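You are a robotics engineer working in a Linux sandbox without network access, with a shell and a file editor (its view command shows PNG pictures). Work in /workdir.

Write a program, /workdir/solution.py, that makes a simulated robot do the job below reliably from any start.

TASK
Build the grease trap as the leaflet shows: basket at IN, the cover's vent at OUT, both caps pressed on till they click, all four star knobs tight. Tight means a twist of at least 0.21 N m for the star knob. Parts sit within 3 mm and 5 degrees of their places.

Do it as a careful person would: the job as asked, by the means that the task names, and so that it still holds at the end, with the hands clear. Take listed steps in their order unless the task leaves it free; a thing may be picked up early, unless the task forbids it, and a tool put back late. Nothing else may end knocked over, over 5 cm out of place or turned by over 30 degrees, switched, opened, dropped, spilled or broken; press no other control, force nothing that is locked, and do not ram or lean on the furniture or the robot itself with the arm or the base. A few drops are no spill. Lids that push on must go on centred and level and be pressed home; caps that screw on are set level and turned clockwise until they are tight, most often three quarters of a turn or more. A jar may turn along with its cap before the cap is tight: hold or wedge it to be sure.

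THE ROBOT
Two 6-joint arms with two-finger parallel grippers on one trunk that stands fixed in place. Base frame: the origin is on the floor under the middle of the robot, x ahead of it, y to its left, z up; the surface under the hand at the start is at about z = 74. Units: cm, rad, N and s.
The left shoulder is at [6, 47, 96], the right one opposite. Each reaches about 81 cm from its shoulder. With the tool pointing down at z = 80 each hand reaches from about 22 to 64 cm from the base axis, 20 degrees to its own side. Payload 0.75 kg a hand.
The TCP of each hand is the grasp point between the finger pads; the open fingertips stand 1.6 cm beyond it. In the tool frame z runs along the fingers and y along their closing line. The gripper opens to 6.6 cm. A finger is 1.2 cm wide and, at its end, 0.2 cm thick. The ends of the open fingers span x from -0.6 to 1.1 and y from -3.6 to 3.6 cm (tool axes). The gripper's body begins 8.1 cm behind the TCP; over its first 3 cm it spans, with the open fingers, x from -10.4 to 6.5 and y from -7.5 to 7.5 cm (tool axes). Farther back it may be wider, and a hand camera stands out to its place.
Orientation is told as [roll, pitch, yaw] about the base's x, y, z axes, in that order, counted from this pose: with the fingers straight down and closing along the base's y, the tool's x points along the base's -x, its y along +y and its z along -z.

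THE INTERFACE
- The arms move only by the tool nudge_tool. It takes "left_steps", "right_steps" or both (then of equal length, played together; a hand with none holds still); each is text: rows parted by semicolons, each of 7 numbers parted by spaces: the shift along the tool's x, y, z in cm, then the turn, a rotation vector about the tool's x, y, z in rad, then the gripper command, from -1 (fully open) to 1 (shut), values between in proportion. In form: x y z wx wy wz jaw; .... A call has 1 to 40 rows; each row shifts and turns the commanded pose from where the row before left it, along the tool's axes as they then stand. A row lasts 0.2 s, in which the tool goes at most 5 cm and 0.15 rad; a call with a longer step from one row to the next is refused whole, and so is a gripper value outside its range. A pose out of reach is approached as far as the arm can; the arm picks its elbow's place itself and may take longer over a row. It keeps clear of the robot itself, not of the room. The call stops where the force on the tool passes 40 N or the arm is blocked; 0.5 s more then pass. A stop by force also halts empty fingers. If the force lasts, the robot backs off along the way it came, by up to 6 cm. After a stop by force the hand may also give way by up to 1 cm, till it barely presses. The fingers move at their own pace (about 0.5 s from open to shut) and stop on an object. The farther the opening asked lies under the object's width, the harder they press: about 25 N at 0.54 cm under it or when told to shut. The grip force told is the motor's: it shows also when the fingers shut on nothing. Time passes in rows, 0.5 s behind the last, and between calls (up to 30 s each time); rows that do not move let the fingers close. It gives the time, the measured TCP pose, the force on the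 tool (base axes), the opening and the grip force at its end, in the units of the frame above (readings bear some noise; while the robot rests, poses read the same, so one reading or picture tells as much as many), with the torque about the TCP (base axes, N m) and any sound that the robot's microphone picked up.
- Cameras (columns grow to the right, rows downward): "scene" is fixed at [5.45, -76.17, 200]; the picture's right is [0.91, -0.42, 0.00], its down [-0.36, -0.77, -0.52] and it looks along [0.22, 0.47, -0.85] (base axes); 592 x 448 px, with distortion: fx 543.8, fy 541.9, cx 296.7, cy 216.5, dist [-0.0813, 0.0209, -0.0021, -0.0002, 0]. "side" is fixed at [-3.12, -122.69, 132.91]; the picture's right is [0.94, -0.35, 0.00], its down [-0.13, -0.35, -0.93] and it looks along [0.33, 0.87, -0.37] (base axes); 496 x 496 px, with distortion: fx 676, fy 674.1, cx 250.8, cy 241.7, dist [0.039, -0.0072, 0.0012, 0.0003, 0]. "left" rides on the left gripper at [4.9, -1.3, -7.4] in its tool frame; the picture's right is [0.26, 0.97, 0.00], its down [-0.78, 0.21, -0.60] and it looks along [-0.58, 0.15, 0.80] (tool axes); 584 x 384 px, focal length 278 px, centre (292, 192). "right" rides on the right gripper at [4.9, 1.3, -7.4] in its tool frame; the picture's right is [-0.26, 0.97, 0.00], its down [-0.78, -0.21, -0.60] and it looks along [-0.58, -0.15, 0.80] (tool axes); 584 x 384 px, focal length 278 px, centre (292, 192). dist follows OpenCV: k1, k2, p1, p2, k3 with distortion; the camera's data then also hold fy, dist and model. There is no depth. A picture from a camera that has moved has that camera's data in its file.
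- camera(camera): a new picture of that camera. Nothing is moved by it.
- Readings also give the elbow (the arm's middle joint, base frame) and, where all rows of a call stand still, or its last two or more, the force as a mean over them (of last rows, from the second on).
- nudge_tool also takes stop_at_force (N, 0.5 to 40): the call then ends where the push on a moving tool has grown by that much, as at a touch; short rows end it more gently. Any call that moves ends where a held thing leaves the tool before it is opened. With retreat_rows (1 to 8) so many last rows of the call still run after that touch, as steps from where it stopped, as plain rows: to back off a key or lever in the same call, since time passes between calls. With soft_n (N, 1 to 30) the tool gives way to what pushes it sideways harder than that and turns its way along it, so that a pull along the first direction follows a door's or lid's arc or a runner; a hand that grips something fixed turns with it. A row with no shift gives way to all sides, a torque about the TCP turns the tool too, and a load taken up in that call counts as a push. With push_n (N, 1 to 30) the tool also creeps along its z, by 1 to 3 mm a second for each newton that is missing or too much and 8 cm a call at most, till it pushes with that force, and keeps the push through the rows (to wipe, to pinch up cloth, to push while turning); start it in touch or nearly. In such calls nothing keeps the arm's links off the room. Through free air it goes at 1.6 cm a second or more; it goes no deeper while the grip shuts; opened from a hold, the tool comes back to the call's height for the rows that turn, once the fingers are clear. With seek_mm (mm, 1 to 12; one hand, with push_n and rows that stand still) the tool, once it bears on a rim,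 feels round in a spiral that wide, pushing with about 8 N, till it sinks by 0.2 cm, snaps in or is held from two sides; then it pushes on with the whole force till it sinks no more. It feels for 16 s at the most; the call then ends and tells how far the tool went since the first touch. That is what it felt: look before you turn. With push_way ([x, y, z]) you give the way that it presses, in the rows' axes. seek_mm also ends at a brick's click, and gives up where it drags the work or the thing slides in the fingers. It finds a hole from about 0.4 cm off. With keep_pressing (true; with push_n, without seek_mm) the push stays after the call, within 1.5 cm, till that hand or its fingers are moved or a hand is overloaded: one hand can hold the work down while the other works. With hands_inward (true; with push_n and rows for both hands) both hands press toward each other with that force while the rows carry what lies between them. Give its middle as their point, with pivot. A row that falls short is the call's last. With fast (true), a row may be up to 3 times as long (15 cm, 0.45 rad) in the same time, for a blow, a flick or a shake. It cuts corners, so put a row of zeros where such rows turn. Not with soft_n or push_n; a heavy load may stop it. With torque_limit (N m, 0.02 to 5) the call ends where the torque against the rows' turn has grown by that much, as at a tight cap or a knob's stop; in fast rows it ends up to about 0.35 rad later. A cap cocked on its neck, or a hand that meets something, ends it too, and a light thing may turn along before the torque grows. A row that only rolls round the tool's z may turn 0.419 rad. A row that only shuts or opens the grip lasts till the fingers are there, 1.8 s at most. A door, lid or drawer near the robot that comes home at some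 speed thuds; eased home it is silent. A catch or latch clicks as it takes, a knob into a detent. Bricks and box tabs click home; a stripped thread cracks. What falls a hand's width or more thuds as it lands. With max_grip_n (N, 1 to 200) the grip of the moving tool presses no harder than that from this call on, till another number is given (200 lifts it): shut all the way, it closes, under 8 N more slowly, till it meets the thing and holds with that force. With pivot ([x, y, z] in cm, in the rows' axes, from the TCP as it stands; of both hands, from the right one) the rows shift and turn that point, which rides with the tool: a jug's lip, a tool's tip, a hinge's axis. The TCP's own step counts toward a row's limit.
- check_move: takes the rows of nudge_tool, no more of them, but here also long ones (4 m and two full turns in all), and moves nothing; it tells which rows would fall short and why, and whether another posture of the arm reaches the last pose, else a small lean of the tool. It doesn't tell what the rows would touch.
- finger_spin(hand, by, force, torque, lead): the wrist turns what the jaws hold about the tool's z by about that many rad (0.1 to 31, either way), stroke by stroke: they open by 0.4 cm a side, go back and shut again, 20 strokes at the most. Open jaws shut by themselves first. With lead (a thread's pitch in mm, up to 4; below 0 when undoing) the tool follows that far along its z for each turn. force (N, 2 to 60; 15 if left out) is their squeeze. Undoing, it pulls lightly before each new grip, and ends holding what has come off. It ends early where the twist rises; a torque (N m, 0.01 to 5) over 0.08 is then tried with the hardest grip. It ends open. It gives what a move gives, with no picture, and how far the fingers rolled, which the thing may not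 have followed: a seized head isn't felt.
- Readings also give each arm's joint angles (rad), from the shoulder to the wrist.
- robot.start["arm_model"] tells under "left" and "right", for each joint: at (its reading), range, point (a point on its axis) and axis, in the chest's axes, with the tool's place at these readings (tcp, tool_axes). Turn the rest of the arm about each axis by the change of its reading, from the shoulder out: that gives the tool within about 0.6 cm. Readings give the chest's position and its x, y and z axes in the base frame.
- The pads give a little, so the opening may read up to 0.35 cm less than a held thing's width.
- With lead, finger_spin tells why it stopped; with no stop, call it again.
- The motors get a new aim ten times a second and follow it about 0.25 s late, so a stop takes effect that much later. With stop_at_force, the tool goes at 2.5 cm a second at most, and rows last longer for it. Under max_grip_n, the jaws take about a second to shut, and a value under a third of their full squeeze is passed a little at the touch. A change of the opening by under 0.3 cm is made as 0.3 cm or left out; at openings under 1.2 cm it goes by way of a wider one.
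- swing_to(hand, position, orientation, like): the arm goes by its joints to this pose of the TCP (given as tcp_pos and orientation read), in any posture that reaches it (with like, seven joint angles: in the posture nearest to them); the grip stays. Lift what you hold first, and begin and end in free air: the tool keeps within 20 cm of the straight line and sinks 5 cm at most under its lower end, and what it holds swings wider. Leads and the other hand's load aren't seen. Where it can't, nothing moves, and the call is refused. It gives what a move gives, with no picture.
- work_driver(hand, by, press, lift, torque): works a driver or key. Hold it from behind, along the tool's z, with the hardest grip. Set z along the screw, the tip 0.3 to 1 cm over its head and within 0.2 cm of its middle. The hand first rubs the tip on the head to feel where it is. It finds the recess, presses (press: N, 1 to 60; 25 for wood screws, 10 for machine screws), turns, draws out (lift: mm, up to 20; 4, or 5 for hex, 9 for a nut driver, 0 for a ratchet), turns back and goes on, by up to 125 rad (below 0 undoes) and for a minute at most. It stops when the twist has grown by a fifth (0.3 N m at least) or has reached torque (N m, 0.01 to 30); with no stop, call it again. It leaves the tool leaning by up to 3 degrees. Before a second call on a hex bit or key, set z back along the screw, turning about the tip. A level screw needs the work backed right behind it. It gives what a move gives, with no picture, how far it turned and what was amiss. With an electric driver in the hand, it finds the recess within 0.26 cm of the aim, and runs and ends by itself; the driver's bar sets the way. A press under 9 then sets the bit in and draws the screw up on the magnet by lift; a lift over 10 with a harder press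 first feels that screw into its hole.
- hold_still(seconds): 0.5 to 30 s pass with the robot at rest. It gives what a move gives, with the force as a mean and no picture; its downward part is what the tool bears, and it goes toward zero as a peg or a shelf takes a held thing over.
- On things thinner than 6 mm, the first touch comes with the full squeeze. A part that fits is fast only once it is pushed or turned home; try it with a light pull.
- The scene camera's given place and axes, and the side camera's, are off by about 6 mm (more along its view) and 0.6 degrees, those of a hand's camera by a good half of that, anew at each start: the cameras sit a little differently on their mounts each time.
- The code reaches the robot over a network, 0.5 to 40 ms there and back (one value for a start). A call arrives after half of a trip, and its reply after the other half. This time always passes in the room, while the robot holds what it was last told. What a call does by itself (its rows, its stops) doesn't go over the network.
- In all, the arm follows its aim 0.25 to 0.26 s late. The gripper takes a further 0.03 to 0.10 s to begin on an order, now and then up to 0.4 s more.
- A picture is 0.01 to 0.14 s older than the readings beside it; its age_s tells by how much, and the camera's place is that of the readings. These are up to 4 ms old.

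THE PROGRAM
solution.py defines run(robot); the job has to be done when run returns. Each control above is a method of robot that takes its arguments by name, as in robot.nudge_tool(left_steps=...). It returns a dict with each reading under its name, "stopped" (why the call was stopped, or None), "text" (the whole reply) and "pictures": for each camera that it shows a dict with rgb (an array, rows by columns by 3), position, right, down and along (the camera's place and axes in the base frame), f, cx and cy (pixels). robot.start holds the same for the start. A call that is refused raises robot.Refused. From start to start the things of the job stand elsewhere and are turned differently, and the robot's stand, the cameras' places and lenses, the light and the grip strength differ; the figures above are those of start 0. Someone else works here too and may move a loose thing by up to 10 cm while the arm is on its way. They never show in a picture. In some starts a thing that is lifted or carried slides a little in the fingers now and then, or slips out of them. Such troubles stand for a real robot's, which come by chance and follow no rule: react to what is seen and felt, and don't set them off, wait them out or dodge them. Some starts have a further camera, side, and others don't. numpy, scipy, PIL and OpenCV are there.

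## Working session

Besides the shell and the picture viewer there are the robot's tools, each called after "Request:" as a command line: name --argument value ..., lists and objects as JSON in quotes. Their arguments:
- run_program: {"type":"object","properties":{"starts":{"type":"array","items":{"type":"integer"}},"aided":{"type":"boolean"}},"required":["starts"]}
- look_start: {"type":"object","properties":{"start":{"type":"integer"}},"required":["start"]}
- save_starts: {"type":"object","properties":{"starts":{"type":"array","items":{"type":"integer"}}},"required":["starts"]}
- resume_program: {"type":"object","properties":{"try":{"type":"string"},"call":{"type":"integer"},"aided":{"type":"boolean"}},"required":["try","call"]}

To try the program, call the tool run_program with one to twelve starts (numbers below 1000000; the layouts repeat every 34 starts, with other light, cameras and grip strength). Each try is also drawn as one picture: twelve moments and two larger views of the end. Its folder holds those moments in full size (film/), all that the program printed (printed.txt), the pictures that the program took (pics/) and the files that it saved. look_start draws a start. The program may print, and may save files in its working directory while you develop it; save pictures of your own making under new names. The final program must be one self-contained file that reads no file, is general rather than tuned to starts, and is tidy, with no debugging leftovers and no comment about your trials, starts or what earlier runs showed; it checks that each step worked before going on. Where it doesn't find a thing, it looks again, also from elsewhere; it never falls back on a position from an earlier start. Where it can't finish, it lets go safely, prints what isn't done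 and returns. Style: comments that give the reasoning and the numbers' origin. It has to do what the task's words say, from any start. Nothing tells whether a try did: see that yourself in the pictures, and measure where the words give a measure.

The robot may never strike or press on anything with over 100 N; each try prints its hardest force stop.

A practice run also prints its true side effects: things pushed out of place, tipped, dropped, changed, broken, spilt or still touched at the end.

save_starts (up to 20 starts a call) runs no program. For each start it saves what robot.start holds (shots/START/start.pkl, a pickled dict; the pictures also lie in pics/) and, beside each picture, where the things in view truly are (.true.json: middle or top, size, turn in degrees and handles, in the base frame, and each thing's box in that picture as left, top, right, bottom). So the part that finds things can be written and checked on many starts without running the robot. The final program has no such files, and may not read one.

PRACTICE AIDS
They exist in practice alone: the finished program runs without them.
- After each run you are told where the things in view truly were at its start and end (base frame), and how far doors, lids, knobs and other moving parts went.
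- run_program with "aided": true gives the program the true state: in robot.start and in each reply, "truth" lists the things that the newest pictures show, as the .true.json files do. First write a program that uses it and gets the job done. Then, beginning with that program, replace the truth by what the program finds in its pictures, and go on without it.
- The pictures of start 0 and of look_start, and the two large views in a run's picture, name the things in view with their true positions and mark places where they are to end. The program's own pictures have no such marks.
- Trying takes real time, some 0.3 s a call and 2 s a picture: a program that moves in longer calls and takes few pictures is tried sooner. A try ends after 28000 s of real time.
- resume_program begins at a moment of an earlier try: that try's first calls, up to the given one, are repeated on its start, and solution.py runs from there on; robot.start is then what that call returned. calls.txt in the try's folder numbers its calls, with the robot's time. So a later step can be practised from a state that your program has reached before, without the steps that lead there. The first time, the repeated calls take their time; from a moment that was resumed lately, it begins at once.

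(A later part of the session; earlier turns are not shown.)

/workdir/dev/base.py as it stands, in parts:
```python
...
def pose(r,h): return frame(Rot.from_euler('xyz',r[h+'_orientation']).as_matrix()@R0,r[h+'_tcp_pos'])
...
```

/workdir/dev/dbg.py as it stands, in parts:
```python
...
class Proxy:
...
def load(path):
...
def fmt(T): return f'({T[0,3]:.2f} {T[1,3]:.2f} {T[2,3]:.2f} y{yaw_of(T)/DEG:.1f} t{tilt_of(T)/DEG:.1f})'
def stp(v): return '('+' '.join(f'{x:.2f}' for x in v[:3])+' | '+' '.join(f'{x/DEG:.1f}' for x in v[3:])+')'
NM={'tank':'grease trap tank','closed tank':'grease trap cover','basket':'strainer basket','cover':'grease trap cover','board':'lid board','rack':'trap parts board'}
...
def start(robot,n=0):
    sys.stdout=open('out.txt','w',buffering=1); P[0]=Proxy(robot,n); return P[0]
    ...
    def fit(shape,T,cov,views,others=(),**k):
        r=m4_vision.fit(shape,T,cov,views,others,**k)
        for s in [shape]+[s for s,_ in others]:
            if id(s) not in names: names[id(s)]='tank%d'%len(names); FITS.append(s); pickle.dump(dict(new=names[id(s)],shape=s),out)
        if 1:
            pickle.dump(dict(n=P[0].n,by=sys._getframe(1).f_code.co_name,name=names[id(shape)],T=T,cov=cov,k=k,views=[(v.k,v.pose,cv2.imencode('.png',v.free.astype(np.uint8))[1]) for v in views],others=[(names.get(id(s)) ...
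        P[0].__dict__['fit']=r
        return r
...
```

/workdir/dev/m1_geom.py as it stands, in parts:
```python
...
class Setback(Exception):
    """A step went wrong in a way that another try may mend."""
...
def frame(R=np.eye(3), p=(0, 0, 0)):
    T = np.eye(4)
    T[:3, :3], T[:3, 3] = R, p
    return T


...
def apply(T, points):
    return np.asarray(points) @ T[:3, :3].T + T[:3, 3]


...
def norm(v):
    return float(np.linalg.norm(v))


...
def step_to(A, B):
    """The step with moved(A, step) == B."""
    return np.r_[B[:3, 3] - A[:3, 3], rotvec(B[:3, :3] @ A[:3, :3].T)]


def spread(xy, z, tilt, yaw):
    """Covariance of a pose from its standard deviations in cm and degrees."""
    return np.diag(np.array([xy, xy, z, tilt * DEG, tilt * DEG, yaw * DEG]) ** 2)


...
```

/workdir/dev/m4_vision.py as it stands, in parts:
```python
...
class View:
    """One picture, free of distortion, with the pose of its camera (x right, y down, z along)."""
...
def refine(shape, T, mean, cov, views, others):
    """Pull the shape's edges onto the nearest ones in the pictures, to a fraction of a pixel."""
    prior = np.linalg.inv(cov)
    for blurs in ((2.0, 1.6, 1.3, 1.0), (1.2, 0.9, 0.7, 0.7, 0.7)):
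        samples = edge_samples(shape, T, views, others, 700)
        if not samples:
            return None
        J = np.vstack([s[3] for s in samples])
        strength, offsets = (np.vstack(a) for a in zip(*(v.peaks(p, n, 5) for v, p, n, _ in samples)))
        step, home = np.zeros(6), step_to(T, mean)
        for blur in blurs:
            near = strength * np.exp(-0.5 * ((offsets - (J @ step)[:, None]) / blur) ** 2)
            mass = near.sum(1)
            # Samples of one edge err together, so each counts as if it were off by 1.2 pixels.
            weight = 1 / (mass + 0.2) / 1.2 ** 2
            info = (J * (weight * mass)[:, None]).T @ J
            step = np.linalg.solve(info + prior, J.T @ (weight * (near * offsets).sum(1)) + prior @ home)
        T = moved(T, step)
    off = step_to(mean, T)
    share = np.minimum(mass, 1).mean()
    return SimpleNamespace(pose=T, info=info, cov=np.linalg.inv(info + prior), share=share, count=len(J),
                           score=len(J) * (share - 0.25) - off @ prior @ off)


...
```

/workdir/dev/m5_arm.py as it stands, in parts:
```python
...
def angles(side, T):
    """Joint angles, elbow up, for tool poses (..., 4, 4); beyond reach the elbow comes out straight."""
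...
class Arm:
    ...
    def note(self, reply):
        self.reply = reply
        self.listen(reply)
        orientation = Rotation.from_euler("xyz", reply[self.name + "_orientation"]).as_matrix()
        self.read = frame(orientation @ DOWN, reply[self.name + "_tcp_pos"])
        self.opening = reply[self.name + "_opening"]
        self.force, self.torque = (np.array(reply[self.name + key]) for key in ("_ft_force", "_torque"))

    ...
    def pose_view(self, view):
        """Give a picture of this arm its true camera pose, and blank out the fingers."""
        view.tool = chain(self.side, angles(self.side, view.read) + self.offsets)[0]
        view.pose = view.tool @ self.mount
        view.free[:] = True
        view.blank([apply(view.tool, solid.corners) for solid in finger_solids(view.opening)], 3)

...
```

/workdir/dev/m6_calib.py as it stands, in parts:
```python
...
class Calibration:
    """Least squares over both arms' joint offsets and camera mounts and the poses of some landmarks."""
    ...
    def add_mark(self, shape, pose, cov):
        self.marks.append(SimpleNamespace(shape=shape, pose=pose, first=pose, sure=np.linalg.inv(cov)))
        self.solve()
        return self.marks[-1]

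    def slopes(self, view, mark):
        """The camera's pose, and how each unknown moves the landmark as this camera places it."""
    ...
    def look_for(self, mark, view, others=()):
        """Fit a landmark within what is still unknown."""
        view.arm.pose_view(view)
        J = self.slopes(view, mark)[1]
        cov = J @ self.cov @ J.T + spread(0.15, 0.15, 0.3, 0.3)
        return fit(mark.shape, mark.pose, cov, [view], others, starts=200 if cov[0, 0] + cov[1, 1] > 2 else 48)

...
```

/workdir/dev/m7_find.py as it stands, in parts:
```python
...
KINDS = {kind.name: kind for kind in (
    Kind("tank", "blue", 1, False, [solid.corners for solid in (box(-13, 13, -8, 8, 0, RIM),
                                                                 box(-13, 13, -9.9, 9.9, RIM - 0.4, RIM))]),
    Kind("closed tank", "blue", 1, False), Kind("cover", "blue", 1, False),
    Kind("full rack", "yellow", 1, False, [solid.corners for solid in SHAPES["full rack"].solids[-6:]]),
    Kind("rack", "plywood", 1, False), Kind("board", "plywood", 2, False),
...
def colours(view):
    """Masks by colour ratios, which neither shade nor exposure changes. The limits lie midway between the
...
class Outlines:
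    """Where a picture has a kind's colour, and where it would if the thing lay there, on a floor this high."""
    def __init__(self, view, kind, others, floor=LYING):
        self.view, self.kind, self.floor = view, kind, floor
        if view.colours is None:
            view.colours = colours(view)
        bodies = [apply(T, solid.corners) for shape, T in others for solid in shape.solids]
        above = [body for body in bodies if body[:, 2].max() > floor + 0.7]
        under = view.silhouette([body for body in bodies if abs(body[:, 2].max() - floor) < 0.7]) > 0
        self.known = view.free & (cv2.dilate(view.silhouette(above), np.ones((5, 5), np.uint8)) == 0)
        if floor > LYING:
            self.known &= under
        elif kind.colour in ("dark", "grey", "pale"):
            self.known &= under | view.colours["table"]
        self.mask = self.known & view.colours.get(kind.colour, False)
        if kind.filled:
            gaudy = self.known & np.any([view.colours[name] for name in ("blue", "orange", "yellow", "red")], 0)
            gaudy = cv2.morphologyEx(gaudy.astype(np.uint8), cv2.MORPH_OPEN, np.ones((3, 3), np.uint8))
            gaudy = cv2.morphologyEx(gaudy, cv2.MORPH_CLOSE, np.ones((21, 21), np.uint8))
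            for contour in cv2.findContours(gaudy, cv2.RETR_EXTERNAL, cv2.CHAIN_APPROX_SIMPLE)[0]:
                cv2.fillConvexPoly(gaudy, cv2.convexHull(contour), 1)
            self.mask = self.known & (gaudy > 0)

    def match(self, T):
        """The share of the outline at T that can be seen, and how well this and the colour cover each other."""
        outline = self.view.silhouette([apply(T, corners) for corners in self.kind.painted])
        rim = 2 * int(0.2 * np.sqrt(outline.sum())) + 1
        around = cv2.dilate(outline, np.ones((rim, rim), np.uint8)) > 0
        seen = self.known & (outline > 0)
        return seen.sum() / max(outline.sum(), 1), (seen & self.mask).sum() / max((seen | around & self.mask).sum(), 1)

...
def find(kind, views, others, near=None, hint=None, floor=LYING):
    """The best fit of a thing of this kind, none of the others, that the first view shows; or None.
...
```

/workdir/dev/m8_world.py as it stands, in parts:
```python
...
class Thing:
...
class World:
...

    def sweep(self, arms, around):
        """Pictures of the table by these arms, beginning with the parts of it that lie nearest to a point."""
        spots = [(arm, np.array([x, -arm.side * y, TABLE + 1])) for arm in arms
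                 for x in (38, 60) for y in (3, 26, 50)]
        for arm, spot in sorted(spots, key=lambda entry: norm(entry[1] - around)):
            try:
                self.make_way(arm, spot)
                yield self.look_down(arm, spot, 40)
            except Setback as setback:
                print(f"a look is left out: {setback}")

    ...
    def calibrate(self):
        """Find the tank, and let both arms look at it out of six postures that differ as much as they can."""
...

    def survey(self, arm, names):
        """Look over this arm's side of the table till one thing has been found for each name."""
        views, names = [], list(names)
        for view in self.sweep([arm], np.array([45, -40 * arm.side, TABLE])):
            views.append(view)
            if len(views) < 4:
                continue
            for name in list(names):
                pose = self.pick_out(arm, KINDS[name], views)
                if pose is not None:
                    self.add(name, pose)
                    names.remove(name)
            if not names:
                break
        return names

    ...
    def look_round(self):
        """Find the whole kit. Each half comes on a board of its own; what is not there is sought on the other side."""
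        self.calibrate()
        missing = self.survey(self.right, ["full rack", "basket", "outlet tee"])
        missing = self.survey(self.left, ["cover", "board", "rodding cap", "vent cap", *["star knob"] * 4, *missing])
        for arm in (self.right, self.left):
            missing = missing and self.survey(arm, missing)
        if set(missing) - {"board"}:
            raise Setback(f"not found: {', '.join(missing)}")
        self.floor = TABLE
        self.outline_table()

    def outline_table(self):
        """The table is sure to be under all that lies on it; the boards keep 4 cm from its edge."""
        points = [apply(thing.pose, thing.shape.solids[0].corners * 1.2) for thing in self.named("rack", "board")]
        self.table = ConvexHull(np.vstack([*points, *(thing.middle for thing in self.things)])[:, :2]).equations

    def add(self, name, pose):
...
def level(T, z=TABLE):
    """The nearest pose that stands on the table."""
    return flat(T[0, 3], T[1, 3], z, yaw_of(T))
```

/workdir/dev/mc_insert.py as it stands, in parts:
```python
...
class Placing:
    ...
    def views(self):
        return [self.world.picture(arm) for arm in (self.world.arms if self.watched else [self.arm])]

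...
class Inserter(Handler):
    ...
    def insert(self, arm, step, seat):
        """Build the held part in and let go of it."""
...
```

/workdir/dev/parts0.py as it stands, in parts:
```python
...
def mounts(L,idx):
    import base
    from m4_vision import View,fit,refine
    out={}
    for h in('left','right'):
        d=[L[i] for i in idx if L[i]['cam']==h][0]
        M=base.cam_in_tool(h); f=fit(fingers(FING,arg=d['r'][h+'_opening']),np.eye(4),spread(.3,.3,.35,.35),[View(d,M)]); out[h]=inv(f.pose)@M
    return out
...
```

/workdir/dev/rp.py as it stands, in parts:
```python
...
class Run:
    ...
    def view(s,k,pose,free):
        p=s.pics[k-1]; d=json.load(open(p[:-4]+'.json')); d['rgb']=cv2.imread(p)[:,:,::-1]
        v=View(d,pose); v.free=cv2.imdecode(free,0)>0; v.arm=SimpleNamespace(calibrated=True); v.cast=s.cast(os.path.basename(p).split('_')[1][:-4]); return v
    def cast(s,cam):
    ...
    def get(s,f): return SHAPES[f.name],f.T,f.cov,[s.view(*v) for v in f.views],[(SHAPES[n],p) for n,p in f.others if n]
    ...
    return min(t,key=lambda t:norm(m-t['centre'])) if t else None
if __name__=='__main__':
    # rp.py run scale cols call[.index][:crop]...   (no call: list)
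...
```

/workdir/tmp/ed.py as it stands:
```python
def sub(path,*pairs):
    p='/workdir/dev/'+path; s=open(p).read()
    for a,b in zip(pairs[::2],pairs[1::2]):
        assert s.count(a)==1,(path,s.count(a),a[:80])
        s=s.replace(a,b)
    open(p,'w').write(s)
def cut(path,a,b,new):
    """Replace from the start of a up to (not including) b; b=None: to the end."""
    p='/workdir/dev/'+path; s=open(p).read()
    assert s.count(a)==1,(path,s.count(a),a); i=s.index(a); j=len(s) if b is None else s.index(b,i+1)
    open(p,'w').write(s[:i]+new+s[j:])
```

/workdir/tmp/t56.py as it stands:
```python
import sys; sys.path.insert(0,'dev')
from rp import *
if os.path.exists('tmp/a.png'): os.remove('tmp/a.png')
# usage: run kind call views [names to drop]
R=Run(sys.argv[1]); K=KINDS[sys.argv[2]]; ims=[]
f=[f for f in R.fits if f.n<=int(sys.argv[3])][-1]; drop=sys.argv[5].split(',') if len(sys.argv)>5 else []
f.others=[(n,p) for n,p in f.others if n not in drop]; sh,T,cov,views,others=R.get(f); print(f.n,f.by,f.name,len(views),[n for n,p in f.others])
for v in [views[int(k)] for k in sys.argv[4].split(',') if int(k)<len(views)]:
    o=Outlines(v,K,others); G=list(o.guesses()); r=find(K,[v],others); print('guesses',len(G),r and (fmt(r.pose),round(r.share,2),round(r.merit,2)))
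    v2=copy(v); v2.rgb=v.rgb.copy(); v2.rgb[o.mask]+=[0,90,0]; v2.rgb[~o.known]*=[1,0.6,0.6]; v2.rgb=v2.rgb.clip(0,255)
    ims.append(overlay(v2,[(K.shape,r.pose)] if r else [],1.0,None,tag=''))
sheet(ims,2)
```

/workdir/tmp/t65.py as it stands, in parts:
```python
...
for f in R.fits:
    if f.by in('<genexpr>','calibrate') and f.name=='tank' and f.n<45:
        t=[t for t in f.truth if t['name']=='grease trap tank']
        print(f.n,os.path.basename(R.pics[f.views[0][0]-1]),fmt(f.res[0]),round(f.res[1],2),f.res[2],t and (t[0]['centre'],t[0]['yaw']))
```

```bash
cd /workdir && export OMP_NUM_THREADS=1 && grep -n -E "tcp_pos|orientation" runs/035_start105/calls.txt | head -3; head -3 runs/035_start105/calls.txt | cut -c1-200; cat > tmp/cal.py <<'E'
import sys; sys.path.insert(0,'dev')
from rp import *
def pic(p):
    d=json.load(open(p[:-4]+'.json')); d['rgb']=cv2.imread(p)[:,:,::-1]; return d
class FakeArm(Arm):
    def __init__(s,R,name):
        s.name,s.side=name,1 if name=='right' else -1; s.offsets=np.zeros(6); s.opening=6.6; k=s.side; s.calibrated=False
        s.robot=SimpleNamespace(start={'pictures':{name:pic(f'{R.d}/pics/000_{name}.png')}})
        s.told_mount=s.mount=TOLD[name]
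    def view(s,p):
        v=View(pic(p)); v.arm,v.read,v.opening,v.cast=s,v.pose@inv(s.told_mount),6.6,s.cast; s.pose_view(v); return v
st=pickle.load(open(sorted(glob.glob('shots/*/start.pkl'))[0],'rb')); TOLD={}
for n in('left','right'):
    T=frame(Rotation.from_euler('xyz',st[n+'_orientation']).as_matrix()@DOWN,st[n+'_tcp_pos']); TOLD[n]=inv(T)@View(st['pictures'][n]).pose
def replay(run,verbose=True):
    R=Run(run); arms={n:FakeArm(R,n) for n in('left','right')}; C=Calibration(list(arms.values())); sh=SHAPES['tank']
    F=[f for f in R.fits if f.by in('<genexpr>','calibrate') and f.name=='tank' and f.n<48][::2]
    t=[t for f in F for t in f.truth if t['name']=='grease trap tank'][0]
    mark=C.add_mark(sh,level(F[0].res[0],STAND),spread(2.5,0.15,0.1,4)); vs=[]
    for f in F:
        p=R.pics[f.views[0][0]-1]; arm=arms[os.path.basename(p).split('_')[1][:-4]]; v=arm.view(p); found=C.look_for(mark,v)
        same,other=(fit(sh,found.pose@w,spread(.3,.3,.5,.5),[v]) for w in(np.eye(4),ABOUT_FACE))
        if other.score>same.score: same=other; same.pose=other.pose@ABOUT_FACE
        C.add(mark,v,same); vs.append(v)
        if verbose: print(arm.name,round(same.share,2),arm.offsets/DEG,np.round([s.doubt for s in C.sightings]))
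    return R,C,arms,mark,t,vs
if __name__=='__main__':
    R,C,arms,mark,t,vs=replay(sys.argv[1]); print(fmt(mark.pose),t)
    for n,a in arms.items(): print(n,stp(step_to(a.told_mount,a.mount)),stp(step_to(a.told_mount,C.mounts[list(arms).index(n)][0])))
    for s in C.sightings: print(stp(step_to(C.slopes(s,mark)[0]@s.pose,mark.pose)),angles(s.arm.side,s.read))
E
python tmp/cal.py 035_start105
```

```text
1 3.8 s nudge_tool
2 8.3 s nudge_tool
3 8.3 s camera
left 0.62 [ 0.57  0.12 -0.1  -2.04 -1.17 -1.24] [0.]
left 0.67 [ 0.49  0.34 -0.61 -1.87 -0.67 -1.32] [0. 1.]
left 0.6 [ 0.51  0.34 -0.7  -1.86 -0.59 -1.3 ] [1. 2. 2.]
left 0.64 [ 0.5   0.38 -0.74 -1.85 -0.59 -1.35] [0. 2. 2. 1.]
left 0.61 [ 0.53  0.21 -0.57 -1.94 -0.6  -1.29] [1. 2. 3. 1. 1.]
left 0.63 [ 0.54  0.22 -0.57 -1.95 -0.6  -1.28] [1. 1. 3. 1. 1. 2.]
right 0.61 [-0.1  -0.1   0.09 -0.48  1.2  -1.89] [1. 1. 3. 1. 1. 2. 0.]
right 0.63 [-0.44  0.01  0.26  0.21  0.89 -2.72] [0. 2. 3. 0. 2. 2. 3. 1.]
right 0.67 [-0.4  -0.03  0.32  0.19  0.89 -2.73] [1. 2. 3. 0. 3. 2. 1. 1. 2.]
right 0.61 [-0.43  0.02  0.26  0.21  0.87 -2.76] [0. 2. 3. 0. 3. 2. 1. 1. 2. 0.]
right 0.58 [-0.45  0.03  0.26  0.25  0.88 -2.72] [0. 2. 3. 0. 3. 2. 1. 1. 2. 0. 2.]
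right 0.61 [-0.44  0.03  0.26  0.24  0.9  -2.73] [0. 2. 3. 0. 3. 2. 1. 1. 2. 0. 2. 1.]
(46.63 5.50 74.20 y-1.9 t0.2) {'name': 'grease trap tank', 'centre': [46.6, 5.6, 81.2], 'size': [26.0, 19.8, 14.4], 'yaw': -2.0, 'tilt': 0, 'foot_top_z': [74.0, 88.4]}
left (-0.78 0.25 1.22 | -0.0 -0.0 0.1) (-0.76 0.27 1.20 | -0.1 0.2 0.1)
right (-0.40 0.10 0.43 | 0.1 0.3 -0.2) (-0.39 0.12 0.45 | 0.2 0.5 -0.2)
(-0.02 0.02 0.02 | 0.0 0.1 -0.0) [0.43 0.48 1.02 0.65 1.53 1.36]
(0.02 -0.01 -0.05 | -0.1 -0.1 0.1) [ 1.1  -0.16  2.03 -0.97  0.68 -1.97]
(-0.05 -0.02 0.01 | -0.2 -0.1 0.0) [ 0.78  0.39  0.96 -0.18  1.47 -2.15]
(0.03 -0.01 0.01 | 0.0 0.0 -0.0) [ 0.74 -0.23  2.05  0.46  0.53  1.72]
(-0.01 -0.03 -0.03 | 0.2 -0.1 0.0) [0.12 0.09 1.97 1.14 1.3  0.07]
(0.04 -0.02 -0.05 | -0.0 0.1 0.0) [0.68 0.07 1.48 0.36 1.05 1.9 ]
(0.01 0.04 -0.02 | -0.1 0.1 -0.1) [0.89 0.49 0.94 0.19 1.18 2.13]
(-0.01 -0.01 0.00 | -0.0 -0.1 -0.0) [ 1.33  0.06  2.08 -1.63  0.53 -2.04]
(-0.01 0.01 0.01 | -0.1 -0.1 -0.0) [ 1.41  0.71  0.81 -0.95  1.46 -1.94]
(-0.02 0.00 0.01 | 0.0 -0.0 -0.0) [ 0.78 -0.07  2.14  1.36  0.41  0.45]
(0.03 -0.01 0.05 | -0.1 0.1 0.0) [ 0.37  0.47  1.36  0.68  1.31 -1.3 ]
(0.00 -0.04 -0.01 | -0.1 -0.0 0.0) [1.   0.09 1.69 0.04 0.52 2.2 ]
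```

```bash
cd /workdir && export OMP_NUM_THREADS=1 && cat > tmp/t66.py <<'E'
import sys; sys.path.insert(0,'tmp')
from cal import *
for run in sys.argv[1:]:
    R,C,arms,mark,t,vs=replay(run,False)
    print(run[4:],np.round([s.doubt for s in C.sightings]).astype(int),np.round(mark.pose[:2,3]-t['centre'][:2],1),*(np.round(step_to(a.told_mount,a.mount)[:3],1) for a in arms.values()),flush=True)
E
(python tmp/t66.py $(ls runs | grep ^037) > tmp/o1.txt & python tmp/t66.py $(ls runs | grep ^035) > tmp/o2.txt; wait); cat tmp/o1.txt tmp/o2.txt
```

```text
start112 [4 0 9 6 3 4 1 2 5 4 1 2] [0.3 0.4] [-0.2  0.  -0.3] [-0.1  0.2 -0.2]
start113 [1 3 2 2 1 3 1 7 2 1 1 3] [-0.4  0.2] [ 0.3  0.2 -0.2] [ 0.5  0.3 -0.2]
start114 [ 9  4  6  2  2  2  2  2  1  9  9 16] [-0.1 -0.2] [ 0.1  0.2 -0. ] [ 0.2 -0.1 -0.1]
start115 [2 2 1 2 1 3 2 1 2 1 3 1] [-0.2  0.2] [-0.1  0.2  0.5] [-0.3 -0.4  0.2]
start116 [ 1  2  1  5 13  3  2  1  2  1  1  1] [ 0.7 -0.6] [ 0.   0.2 -0.1] [ 0.1  0.2 -0.3]
start117 [ 3  6  4  6  7  6  4  2  5  2 13  3] [-0.3  0. ] [ 0.   0.1 -0.4] [0.5 0.3 0. ]
start118 [ 5  5 21  1  7  2  3  6  4  4  5  2] [0.5 0.1] [0.  0.  0.3] [0.1 0.2 0.1]
start119 [1 1 4 1 1 0 1 3 0 1 2 2] [0.2 0.1] [-0.2 -0.3 -0.5] [ 0.1 -0.1  0. ]
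start104 [2 6 1 2 2 3 1 1 1 3 1 2] [-0.1  0.5] [0.4 0.4 0.2] [ 0.1  0.1 -0. ]
start105 [0 2 3 0 3 2 1 1 2 0 2 1] [ 0.  -0.1] [-0.8  0.3  1.2] [-0.4  0.1  0.4]
start106 [ 1  5  8  8  4  3  3  5 13  2  3  5] [1.4 0.3] [ 0.2 -0.  -0.1] [ 0.3  0.4 -0.3]
start107 [2 1 1 1 4 1 3 2 1 4 1 0] [-0.4 -0.2] [0.2 0.2 0.2] [ 0.1  0.2 -0. ]
start108 [ 4  4  3  4  2  1  5  5 21  5 11  5] [-0.1 -0.5] [-0.4  0.5  0.7] [-0.2  0.3  0. ]
start109 [1 4 6 3 2 4 0 1 1 4 5 5] [-0.2  0.3] [-0.2  0.1  0.6] [-0.7  0.3  0.6]
start110 [ 4  6  2  5  2 15  4  2  2  4  5  9] [ 0.2 -0.2] [-0.3 -0.   0.4] [ 0.7  0.2 -0.4]
start111 [4 1 3 5 5 2 4 1 4 3 2 2] [ 0.2 -0.3] [-0.1 -0.1 -0.6] [ 0.3 -0.4 -0. ]
```

```bash
cd /workdir && export OMP_NUM_THREADS=1 && cat > tmp/e1.py <<'E'
import sys; sys.path.insert(0,'tmp')
from ed import *
cut('m8_world.py','''    def survey(self, arm, names):''','''    def outline_table(self):''','''    def survey(self, arm, names, distance=40):
        """Look over this arm's side of the table till one thing has been found for each name."""
        views, names = [], list(names)
        for view in self.sweep([arm], np.array([45, -40 * arm.side, TABLE]), distance):
            views.append(view)
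            if len(views) < 4:
                continue
            for name in list(names):
                pose = self.pick_out(arm, KINDS[name], views)
                if pose is not None:
                    self.add(name, pose)
                    names.remove(name)
            if not names:
                break
        return names

    def pick_out(self, arm, kind, views):
        """The pose of a further thing of this kind on which the views agree, or None."""
        others, large = self.others(), kind.shape.radius > 15

        def agreed(pose):
            # From afar the views are a few mm at odds, which costs edges; the colour tells true from false.
            found = fit(kind.shape, pose, spread(1.3, 0.4, 1, 2) if large else spread(0.5, 0.5, 6, 5), views, others)
            if found and found.share > 0.26:
                seen, overlaps = np.array([Outlines(view, kind, others).match(found.pose) for view in views]).T
                overlap = seen @ overlaps / (seen.sum() + 0.01)
                found.backers, found.merit = (np.minimum(seen, overlaps) > 0.35).sum(), found.share * overlap ** 2
                return found if overlap > 0.5 else None

        singles = [find(kind, [view], others) for view in views + [self.scene] * int(large)]
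        for found in sorted(filter(None, (agreed(single.pose) for single in singles if single)), key=lambda f: -f.merit):
            if found.backers < 2:                                   # a small thing fits many a dark edge
                views.append(self.look_down(arm, apply(found.pose, kind.shape.middle), 36))
                found = agreed(found.pose)
            if found and found.backers > 1:
                return found.pose

    def look_round(self):
        """Find the whole kit. Each half comes on a board of its own; what is not there is sought on both sides
        again, from nearer and from farther."""
        self.calibrate()
        missing = self.survey(self.right, ["full rack", "basket", "outlet tee"])
        missing = self.survey(self.left, ["cover", "board", "rodding cap", "vent cap", *["star knob"] * 4, *missing])
        for distance, arm in product((34, 46, 38), self.arms):
            missing = missing and self.survey(arm, missing, distance)
        if set(missing) - {"board"}:
            raise Setback(f"not found: {', '.join(missing)}")
        self.floor = TABLE
        self.outline_table()

''')
sub('m8_world.py','def sweep(self, arms, around):','def sweep(self, arms, around, distance=40):','yield self.look_down(arm, spot, 40)','yield self.look_down(arm, spot, distance)')
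E
python tmp/e1.py && cat > tmp/t67.py <<'E'
import sys; sys.path.insert(0,'dev')
from rp import *
# replay the survey on recorded views
class NoLook(Exception): pass
for run in sys.argv[1:]:
    R=Run(run); A=[f for f in R.fits if f.by=='agreed']; truths={}
    for f in A:
        for t in f.truth: truths[(t['name'],round(t['centre'][0]),round(t['centre'][1]))]=t
    w=World.__new__(World); w.arms=[]; w.tank=Thing('tank',A[0].others[0][1]); w.things=[w.tank]
    p=glob.glob(R.d+'/pics/*_scene.png'); p=sorted(p)[1]; d=json.load(open(p[:-4]+'.json')); d['rgb']=cv2.imread(p)[:,:,::-1]; w.scene=View(d)
    firsts=list(dict.fromkeys(f.views[0][0] for f in A)); out=[]
    for first,names in zip(firsts,(["full rack", "basket", "outlet tee"],["cover", "board", "rodding cap", "vent cap", *["star knob"] * 4])):
        pool=[R.view(*v) for v in max((f for f in A if f.views[0][0]==first),key=lambda f:len(f.views)).views]; views=pool[:4]; pool=pool[4:]
        def look_down(*a):
            out.append('+look')
            return pool.pop(0) if pool else views[0]
        w.look_down=look_down
        for name in names:
            pose=w.pick_out(None,KINDS[name],views)
            if pose is None: out.append(name+' MISSING'); continue
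            w.add(name,pose); m=apply(pose,SHAPES[name.replace('full ','')].middle)
            c=[norm((m-t['centre'])[:2]) for t in truths.values() if t['name']==NM.get(name.replace('full ',''),name)]
            out.append('%s %.1f'%(name.split()[-1],min(c) if c else 99))
    print(run[4:],', '.join(out),flush=True)
E
(python tmp/t67.py $(ls runs | grep -E '^03[76]') > tmp/o1.txt & python tmp/t67.py $(ls runs | grep ^035) > tmp/o2.txt; wait); cat tmp/o1.txt tmp/o2.txt
```

```text
start104 rack 0.5, basket 0.7, tee 0.4, cover 0.7, board 99.0, cap 0.5, cap 0.4, knob 0.7, knob 0.6, knob 0.5, knob 0.6
start105 rack 0.2, basket 0.4, tee 0.5, cover 0.6, board 0.6, cap 0.6, +look, cap 0.2, knob 0.8, knob 0.7, knob 0.6, knob 0.7
start106 rack 1.5, basket 1.7, +look, tee 1.5, cover 1.0, board 1.0, cap 1.0, cap 1.0, knob 0.9, knob 0.8, knob 0.8, knob 0.9
start107 rack 0.6, basket 0.8, +look, tee 0.9, cover 0.5, board 0.4, cap 0.3, cap 0.2, knob 0.3, knob 0.4, knob 0.3, knob 0.3
start108 rack 0.9, basket 1.2, tee 0.8, cover 0.8, board 0.6, cap 0.3, cap 0.3, knob 0.7, knob 0.4, knob 0.5, star knob MISSING
start109 rack 0.2, basket 0.3, tee 0.3, cover 0.7, board 0.6, cap 0.7, cap 0.6, knob 0.9, knob 0.8, knob 0.7, knob 0.6
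start110 rack 0.2, basket 0.2, tee 0.1, cover 0.6, board 0.6, cap 0.5, cap 0.5, knob 0.6, knob 0.5, knob 0.5, knob 0.6
start111 rack 0.3, basket 0.5, tee 0.1, cover 0.5, board MISSING, +look, cap 0.3, cap 0.4, knob 0.6, knob 0.5, knob 0.4, knob 0.4Traceback (most recent call last):
  File "/workdir/tmp/t67.py", line 6, in <module>
    R=Run(run); A=[f for f in R.fits if f.by=='agreed']; truths={}
  File "/workdir/dev/rp.py", line 9, in __init__
    s.d=sorted(glob.glob(f'/workdir/runs/{run}*'))[0]; s.fits=[]; f=open(s.d+'/fits.pkl','rb')
                                                                    ~~~~^^^^^^^^^^^^^^^^^^^^^^
FileNotFoundError: [Errno 2] No such file or directory: '/workdir/runs/036_start2/fits.pkl'
```

```bash
cd /workdir && export OMP_NUM_THREADS=1 && (python tmp/t67.py 037_start11{2,3,4,5} > tmp/o1.txt & python tmp/t67.py 037_start11{6,7,8,9} > tmp/o2.txt; wait); cat tmp/o1.txt tmp/o2.txt; grep -E "found (star|board)" runs/035_start108/out.txt runs/035_start111/out.txt | cut -c1-150;  python tmp/t56.py 035_start111 board 50 0,1,2,3 board
```

```text
start112 rack 0.6, basket 0.7, tee 0.7, cover 0.4, board 99.0, cap 0.3, cap 0.3, knob 0.3, knob 0.2, knob 0.3, knob 0.3
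start113 rack 0.3, basket 0.2, tee 0.2, cover 0.5, board 0.5, cap 0.3, cap 0.4, knob 0.6, knob 0.5, knob 0.5, knob 0.6
start114 rack 0.6, basket 0.6, tee 0.6, cover 0.4, board 0.4, cap 0.3, cap 0.5, knob 0.4, knob 0.3, knob 0.3, knob 0.3
start115 rack 0.3, basket 0.3, tee 0.3, cover 0.2, board 0.2, cap 0.4, cap 0.3, knob 0.2, knob 0.3, knob 0.2, knob 0.2
start116 rack 0.7, basket 0.8, tee 0.7, cover 1.4, board 99.0, cap 1.2, cap 1.1, knob 1.3, knob 1.2, knob 1.2, star knob MISSING
start117 rack 0.1, +look, basket 0.1, tee 0.2, cover 0.0, board 0.4, +look, cap 0.1, cap 0.1, knob 0.1, knob 0.0, knob 0.0, knob 0.1
start118 rack 0.1, basket 0.0, tee 0.3, cover 0.5, board 0.1, cap 0.5, vent cap MISSING, knob 0.4, knob 0.4, knob 0.5, knob 0.5
start119 rack 0.2, basket 0.2, +look, tee 0.2, cover 0.4, board 0.4, cap 0.3, cap 0.3, knob 0.4, knob 0.3, knob 0.2, knob 0.3
runs/035_start108/out.txt:55  found board (54.90 24.18 74.50 y90.8 t0.2) E[ 0.2  -0.52  0.  ] Y-88 T0
runs/035_start108/out.txt:55  found star knob (46.51 44.31 74.53 y12.7 t2.9) E[ 0.48 -0.46  0.53] Y134 T0
runs/035_start108/out.txt:55  found star knob (46.30 30.01 75.33 y34.9 t3.4) E[ 0.24 -0.41  0.53] Y-84 T0
runs/035_start108/out.txt:55  found star knob (41.96 29.91 75.26 y37.9 t3.6) E[ 0.28 -0.34  0.46] Y-80 T0
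runs/035_start108/out.txt:55  found star knob (47.07 35.24 75.26 y61.6 t10.5) E[ 0.28 -0.35  0.44] Y-178 T0
runs/035_start111/out.txt:52  found board (44.92 28.82 74.23 y88.0 t0.5) E[ 0.32 -0.38  0.  ] Y-92 T0
runs/035_start111/out.txt:54  found star knob (46.63 48.83 74.37 y37.8 t1.2) E[ 0.41 -0.38  0.37] Y98 T0
runs/035_start111/out.txt:54  found star knob (36.20 35.29 75.08 y25.3 t2.2) E[ 0.3  -0.24  0.27] Y-34 T0
runs/035_start111/out.txt:54  found star knob (30.10 35.29 75.05 y27.9 t2.1) E[ 0.31 -0.23  0.25] Y-152 T0
runs/035_start111/out.txt:54  found star knob (29.94 46.73 74.28 y18.4 t1.0) E[ 0.45 -0.27  0.28] Y139 T0
44 agreed outlet tee 4 ['tank', 'rack', 'inlet pipe', 'weir plate', 'weir plate', 'scum plate', 'scum plate', 'basket']
guesses 10 ('(43.22 -31.18 74.34 y-0.6 t0.6)', np.float64(0.52), np.float64(0.38))
guesses 9 ('(44.99 -35.24 73.95 y89.4 t0.3)', np.float64(0.45), np.float64(0.41))
guesses 10 ('(43.20 -31.09 74.16 y-0.5 t0.3)', np.float64(0.51), np.float64(0.37))
guesses 8 None
```

View /workdir/tmp/a.png

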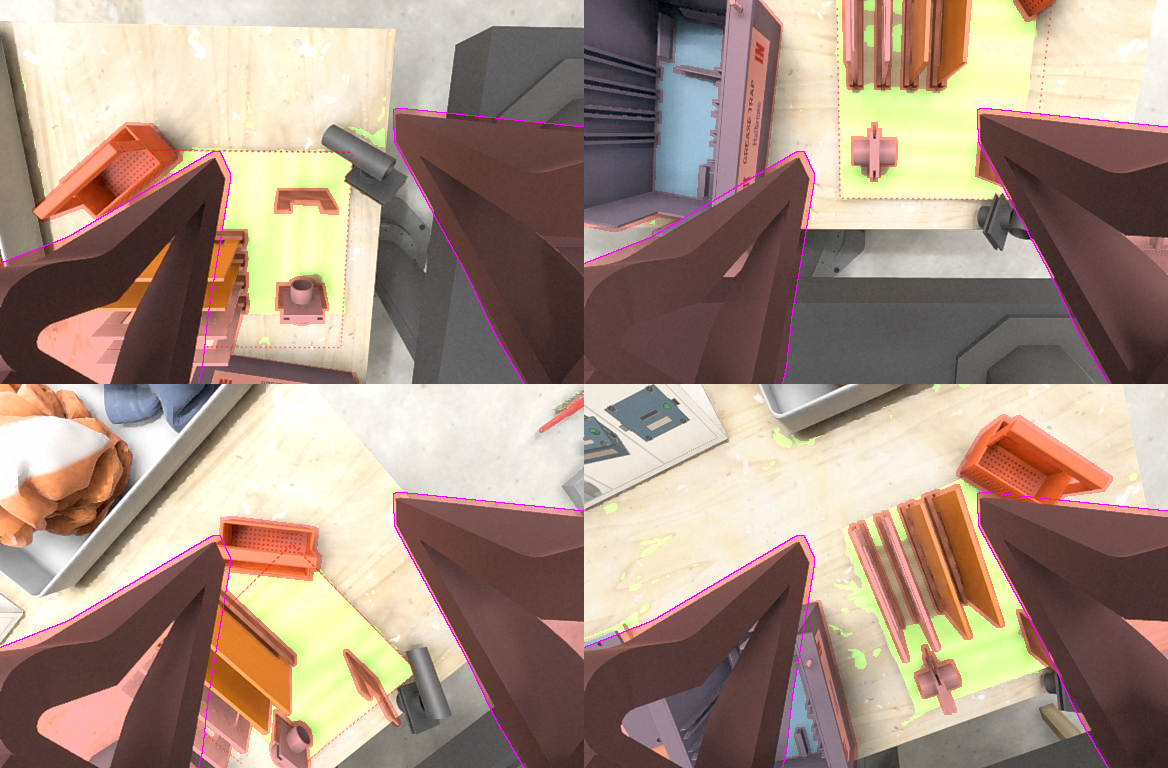

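```bash
cd /workdir && export OMP_NUM_THREADS=1 && python tmp/t56.py 035_start111 board 52 0,1,2,3 board; cp tmp/a.png tmp/b1.png; python tmp/t56.py 037_start116 "star knob" 49 0,1,2,3 ; grep -E "found" runs/037_start11[68]/out.txt | cut -c1-150
```

```text
52 agreed rodding cap 4 ['tank', 'rack', 'inlet pipe', 'weir plate', 'weir plate', 'scum plate', 'scum plate', 'basket', 'outlet tee', 'cover']
guesses 0 None
guesses 7 ('(44.97 28.82 74.07 y87.8 t0.7)', np.float64(0.39), np.float64(0.19))
guesses 0 None
guesses 5 None
49 agreed star knob 4 ['tank', 'rack', 'inlet pipe', 'weir plate', 'weir plate', 'scum plate', 'scum plate', 'basket', 'outlet tee', 'cover', 'board', 'rodding cap', 'vent cap', 'star knob', 'star knob', 'star knob']
guesses 0 None
guesses 20 ('(43.68 33.87 74.53 y58.4 t3.4)', np.float64(0.6), np.float64(0.51))
guesses 0 None
guesses 20 ('(43.42 33.82 74.62 y1.5 t10.9)', np.float64(0.66), np.float64(0.52))
runs/037_start116/out.txt:41  found full rack (49.73 -34.06 73.77 y-91.2 t0.2) E[ 0.22 -0.66 -0.  ] Y-91 T0
runs/037_start116/out.txt:41  found basket (64.90 -46.20 74.49 y72.0 t0.2) E[ 0.22 -0.81 -0.31] Y-107 T0
runs/037_start116/out.txt:41  found outlet tee (47.00 -53.17 75.39 y33.1 t58.3) E[ 0.1  -0.69 -0.18] Y33 T58
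runs/037_start116/out.txt:49  found cover (61.41 27.95 74.76 y165.6 t0.1) E[ 1.11 -0.85 -0.02] Y166 T0
runs/037_start116/out.txt:49  found board (51.09 29.23 73.89 y89.3 t0.3) truth?
runs/037_start116/out.txt:49  found rodding cap (38.57 24.94 74.64 y15.0 t1.3) E[ 1.07 -0.59 -0.11] Y180 T0
runs/037_start116/out.txt:49  found vent cap (37.01 16.09 74.60 y-0.0 t1.3) E[ 0.92 -0.63 -0.2 ] Y-72 T0
runs/037_start116/out.txt:49  found star knob (43.69 40.39 74.75 y-1.0 t1.2) E[ 1.19 -0.62 -0.05] Y180 T0
runs/037_start116/out.txt:49  found star knob (35.20 30.57 74.75 y46.7 t2.6) E[ 1.04 -0.54 -0.05] Y-73 T0
runs/037_start116/out.txt:49  found star knob (34.57 40.53 74.34 y141.6 t34.6) E[ 1.13 -0.54 -0.1 ] Y-90 T34
runs/037_start116/out.txt:49  found star knob (43.59 33.83 74.69 y59.2 t3.4) E[ 1.11 -0.62 -0.11] Y180 T0
runs/037_start118/out.txt:41  found full rack (45.08 -23.89 73.97 y-90.6 t0.4) E[ 0.07 -0.03 -0.  ] Y-90 T0
runs/037_start118/out.txt:41  found basket (59.89 -35.82 74.68 y37.2 t0.3) E[ 0.01 -0.   -0.12] Y-142 T0
runs/037_start118/out.txt:41  found outlet tee (29.24 -34.79 75.64 y91.9 t57.8) E[-0.07  0.26  0.07] Y92 T58
runs/037_start118/out.txt:49  found cover (51.02 40.02 74.61 y-90.2 t0.4) E[ 0.53  0.01 -0.16] Y-90 T0
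runs/037_start118/out.txt:49  found board (40.54 40.07 73.50 y89.7 t1.1) truth?
runs/037_start118/out.txt:49  found rodding cap (32.98 35.70 74.66 y0.0 t2.8) E[ 0.49  0.15 -0.09] Y180 T0
runs/037_start118/out.txt:51  found vent cap (31.83 28.50 74.33 y15.1 t6.3) E[ 0.41  0.06 -0.48] Y179 T0
runs/037_start118/out.txt:51  found star knob (29.75 44.19 74.74 y23.5 t4.2) E[ 0.49  0.13 -0.06] Y-38 T0
runs/037_start118/out.txt:51  found star knob (30.01 58.86 73.73 y6.8 t12.4) E[ 0.47  0.2  -0.29] Y65 T0
runs/037_start118/out.txt:    raise Setback(f"not found: {', '.join(missing)}")
runs/037_start118/out.txt:m1_geom.Setback: not found: star knob, star knob
```

View /workdir/tmp/b1.png

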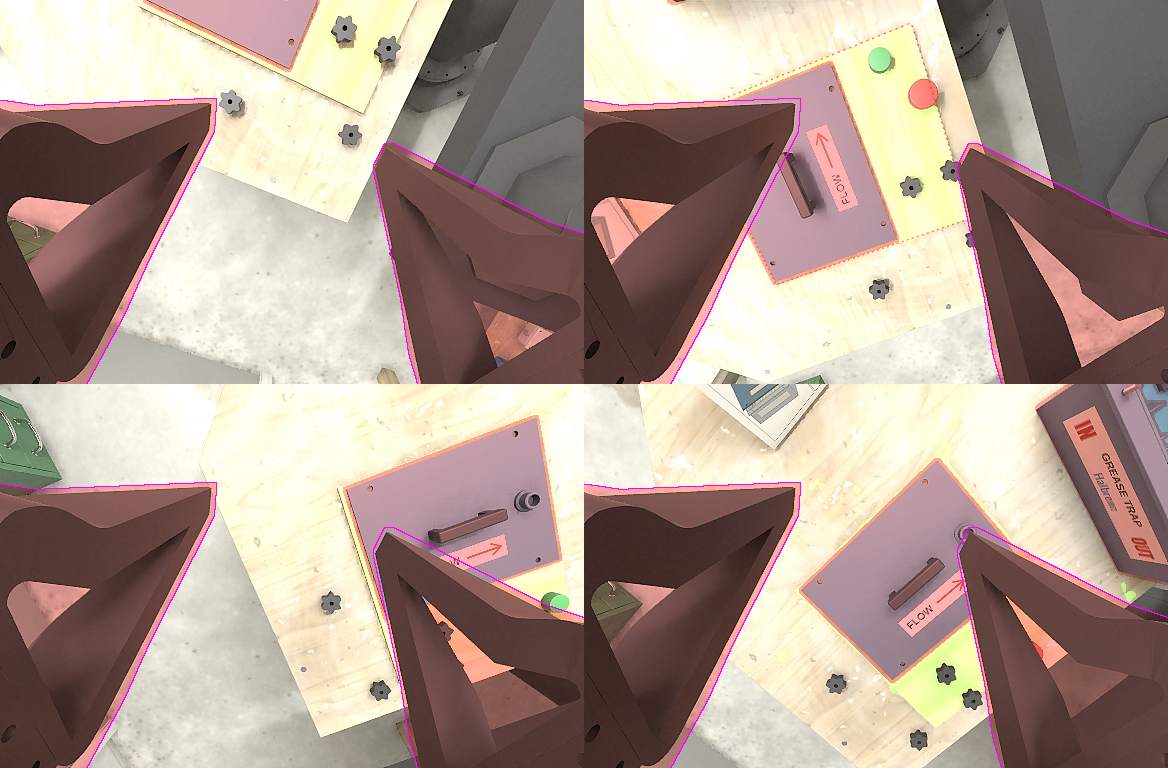

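View /workdir/tmp/a.png

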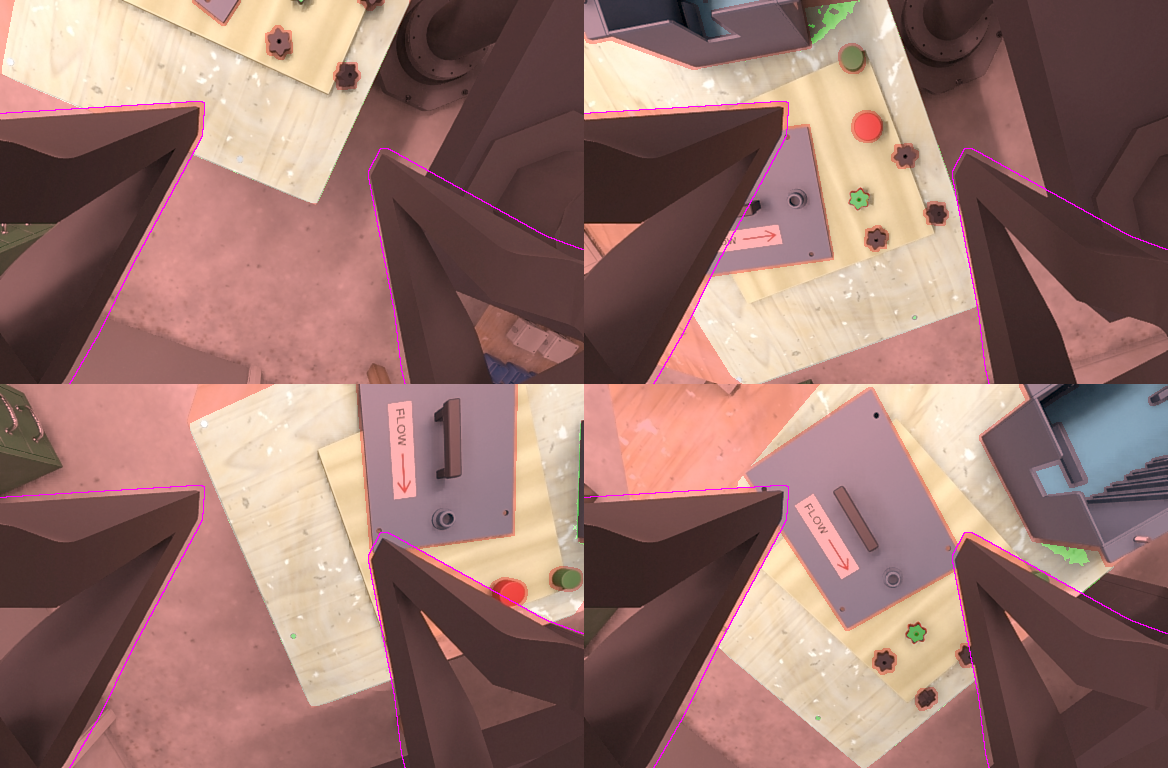

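```bash
cd /workdir && export OMP_NUM_THREADS=1 && cat > tmp/e1.py <<'E'
import sys; sys.path.insert(0,'tmp')
from ed import *
sub('m8_world.py','return found if overlap > 0.5 else None','return found if found.merit > 0.07 else None')
sub('m7_find.py','''            self.known &= under | view.colours["table"]
''','''            self.known &= under | view.colours["table"]
        elif kind.colour == "plywood":          # the other board looks the same
            self.known &= ~under
''')
E
python tmp/e1.py; (python tmp/t67.py 037_start116 037_start118 > tmp/o1.txt & python tmp/t67.py 035_start111 035_start108 > tmp/o2.txt; wait); cat tmp/o1.txt tmp/o2.txt; grep -n -B3 -A12 "confirm False" runs/037_start114/out.txt runs/037_start116/out.txt runs/037_start119/out.txt | cut -d/ -f3- | cut -c1-230 | grep -v -E "ease|prepush" | head -60
```

```text
start116 rack 0.7, basket 0.8, tee 0.7, cover 1.4, board 99.0, cap 1.2, cap 1.1, knob 1.3, knob 1.2, knob 1.2, knob 1.3
start118 rack 0.1, basket 0.0, tee 0.3, cover 0.5, board 0.1, cap 0.5, +look, cap 0.4, knob 0.4, knob 0.5, knob 0.5, knob 0.5
start111 rack 0.3, basket 0.5, tee 0.1, cover 0.5, +look, board 0.5, cap 0.3, cap 0.4, knob 0.6, knob 0.5, knob 0.4, knob 0.4
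start108 rack 0.9, basket 1.2, tee 0.8, cover 0.8, board 0.6, cap 0.3, cap 0.3, knob 0.7, knob 0.4, knob 0.5, knob 0.5
out.txt-180-324   sight (-0.24 0.23 4.21 y-0.4 t1.0) -> (-0.02 0.08 4.33 y-0.1 t2.4) E[-0.12 -0.14  0.24] Y107 T2 | tank (47.25 -9.03 74.25 y-72.7 t0.3) E[-0.15 -0.17  0.15] Y-72 T0 [-1.6 -1.2 -3.6]
out.txt:183:331   confirm False 0.36 n651 (-0.16 0.23 0.27 y0.4 t0.4) E[-0.28 -0.3   0.16] Y108 T0 | tank (47.25 -9.03 74.25 y-72.7 t0.3) E[-0.15 -0.17  0.15] Y-73 T0
out.txt-184-inlet pipe: the tank is no longer where it was
out.txt-185-331  RECOVER False
out.txt-186-336  rec tank True (47.22 -9.08 74.27 y-72.9 t0.0) E[-0.17 -0.18  0.17] Y-73 T0
out.txt-187-336 === WORK 5 inlet pipe
out.txt-188-336 CK step5 694s cpu77
out.txt-189-341   confirm True 0.58 n345 (-12.78 -0.06 6.28 y-179.8 t0.5) E[-0.15 -0.26  0.12] Y108 T0 | tank (47.27 -9.04 74.20 y-72.8 t0.6) E[-0.14 -0.21  0.1 ] Y-73 T0
out.txt-190-341 === WORK 6 outlet tee
out.txt-191-341 CK step6 712s cpu77
out.txt-192-345  rec outlet tee True (46.89 -48.92 79.43 y126.4 t5.0) E[-0.6  -0.08  0.02] Y127 T5
out.txt-193-345  station (47.3,-9.0,-73) -> None
out.txt-194-345  take right outlet tee 89
out.txt-195-349   took 3.07 lean 6 E[-0.67 -0.21 -0.03] Y127 T5
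--
out.txt-160-321   sight (0.03 -0.11 5.03 y-0.1 t0.3) -> (-0.02 -0.08 5.02 y0.1 t0.4) E[ 0.75 -0.4   0.06] Y99 T1 | tank (41.06 -5.02 74.09 y98.5 t0.3) E[ 0.68 -0.46 -0.02] Y99 T0 [0.  0.2 1.7]
out.txt:163:328   confirm False 0.34 n689 (-0.04 -0.05 0.04 y-0.2 t0.3) E[ 0.85 -0.43  0.13] Y99 T0 | tank (41.06 -5.02 74.09 y98.5 t0.3) E[ 0.58 -0.56 -0.02] Y99 T0
out.txt-164-outlet tee: the tank is no longer where it was
out.txt-165-328  RECOVER False
out.txt-166-334  rec tank True (41.17 -5.01 74.15 y98.2 t0.1) E[ 0.69 -0.52  0.05] Y99 T0
out.txt-167-334 === WORK 6 outlet tee
out.txt-168-334 CK step6 653s cpu68
out.txt-169-339   confirm True 0.77 n537 (12.86 -0.02 6.23 y0.2 t0.2) E[ 0.77 -0.59 -0.03] Y99 T0 | tank (41.13 -5.07 74.14 y98.1 t0.2) E[ 0.62 -0.6   0.04] Y99 T0
out.txt-170-339 === WORK 7 rodding cap
out.txt-171-339 CK step7 667s cpu69
out.txt-172-343  rec rodding cap True (38.49 24.99 74.58 y15.0 t0.0) E[ 0.99 -0.51 -0.17] Y180 T0
out.txt-173-343  station (41.1,-5.1,98) -> None
out.txt-174-343  take left rodding cap 77
out.txt-175-351   took 3.51 lean 0 E[ 0.95 -0.45 -0.15] Y180 T0
```

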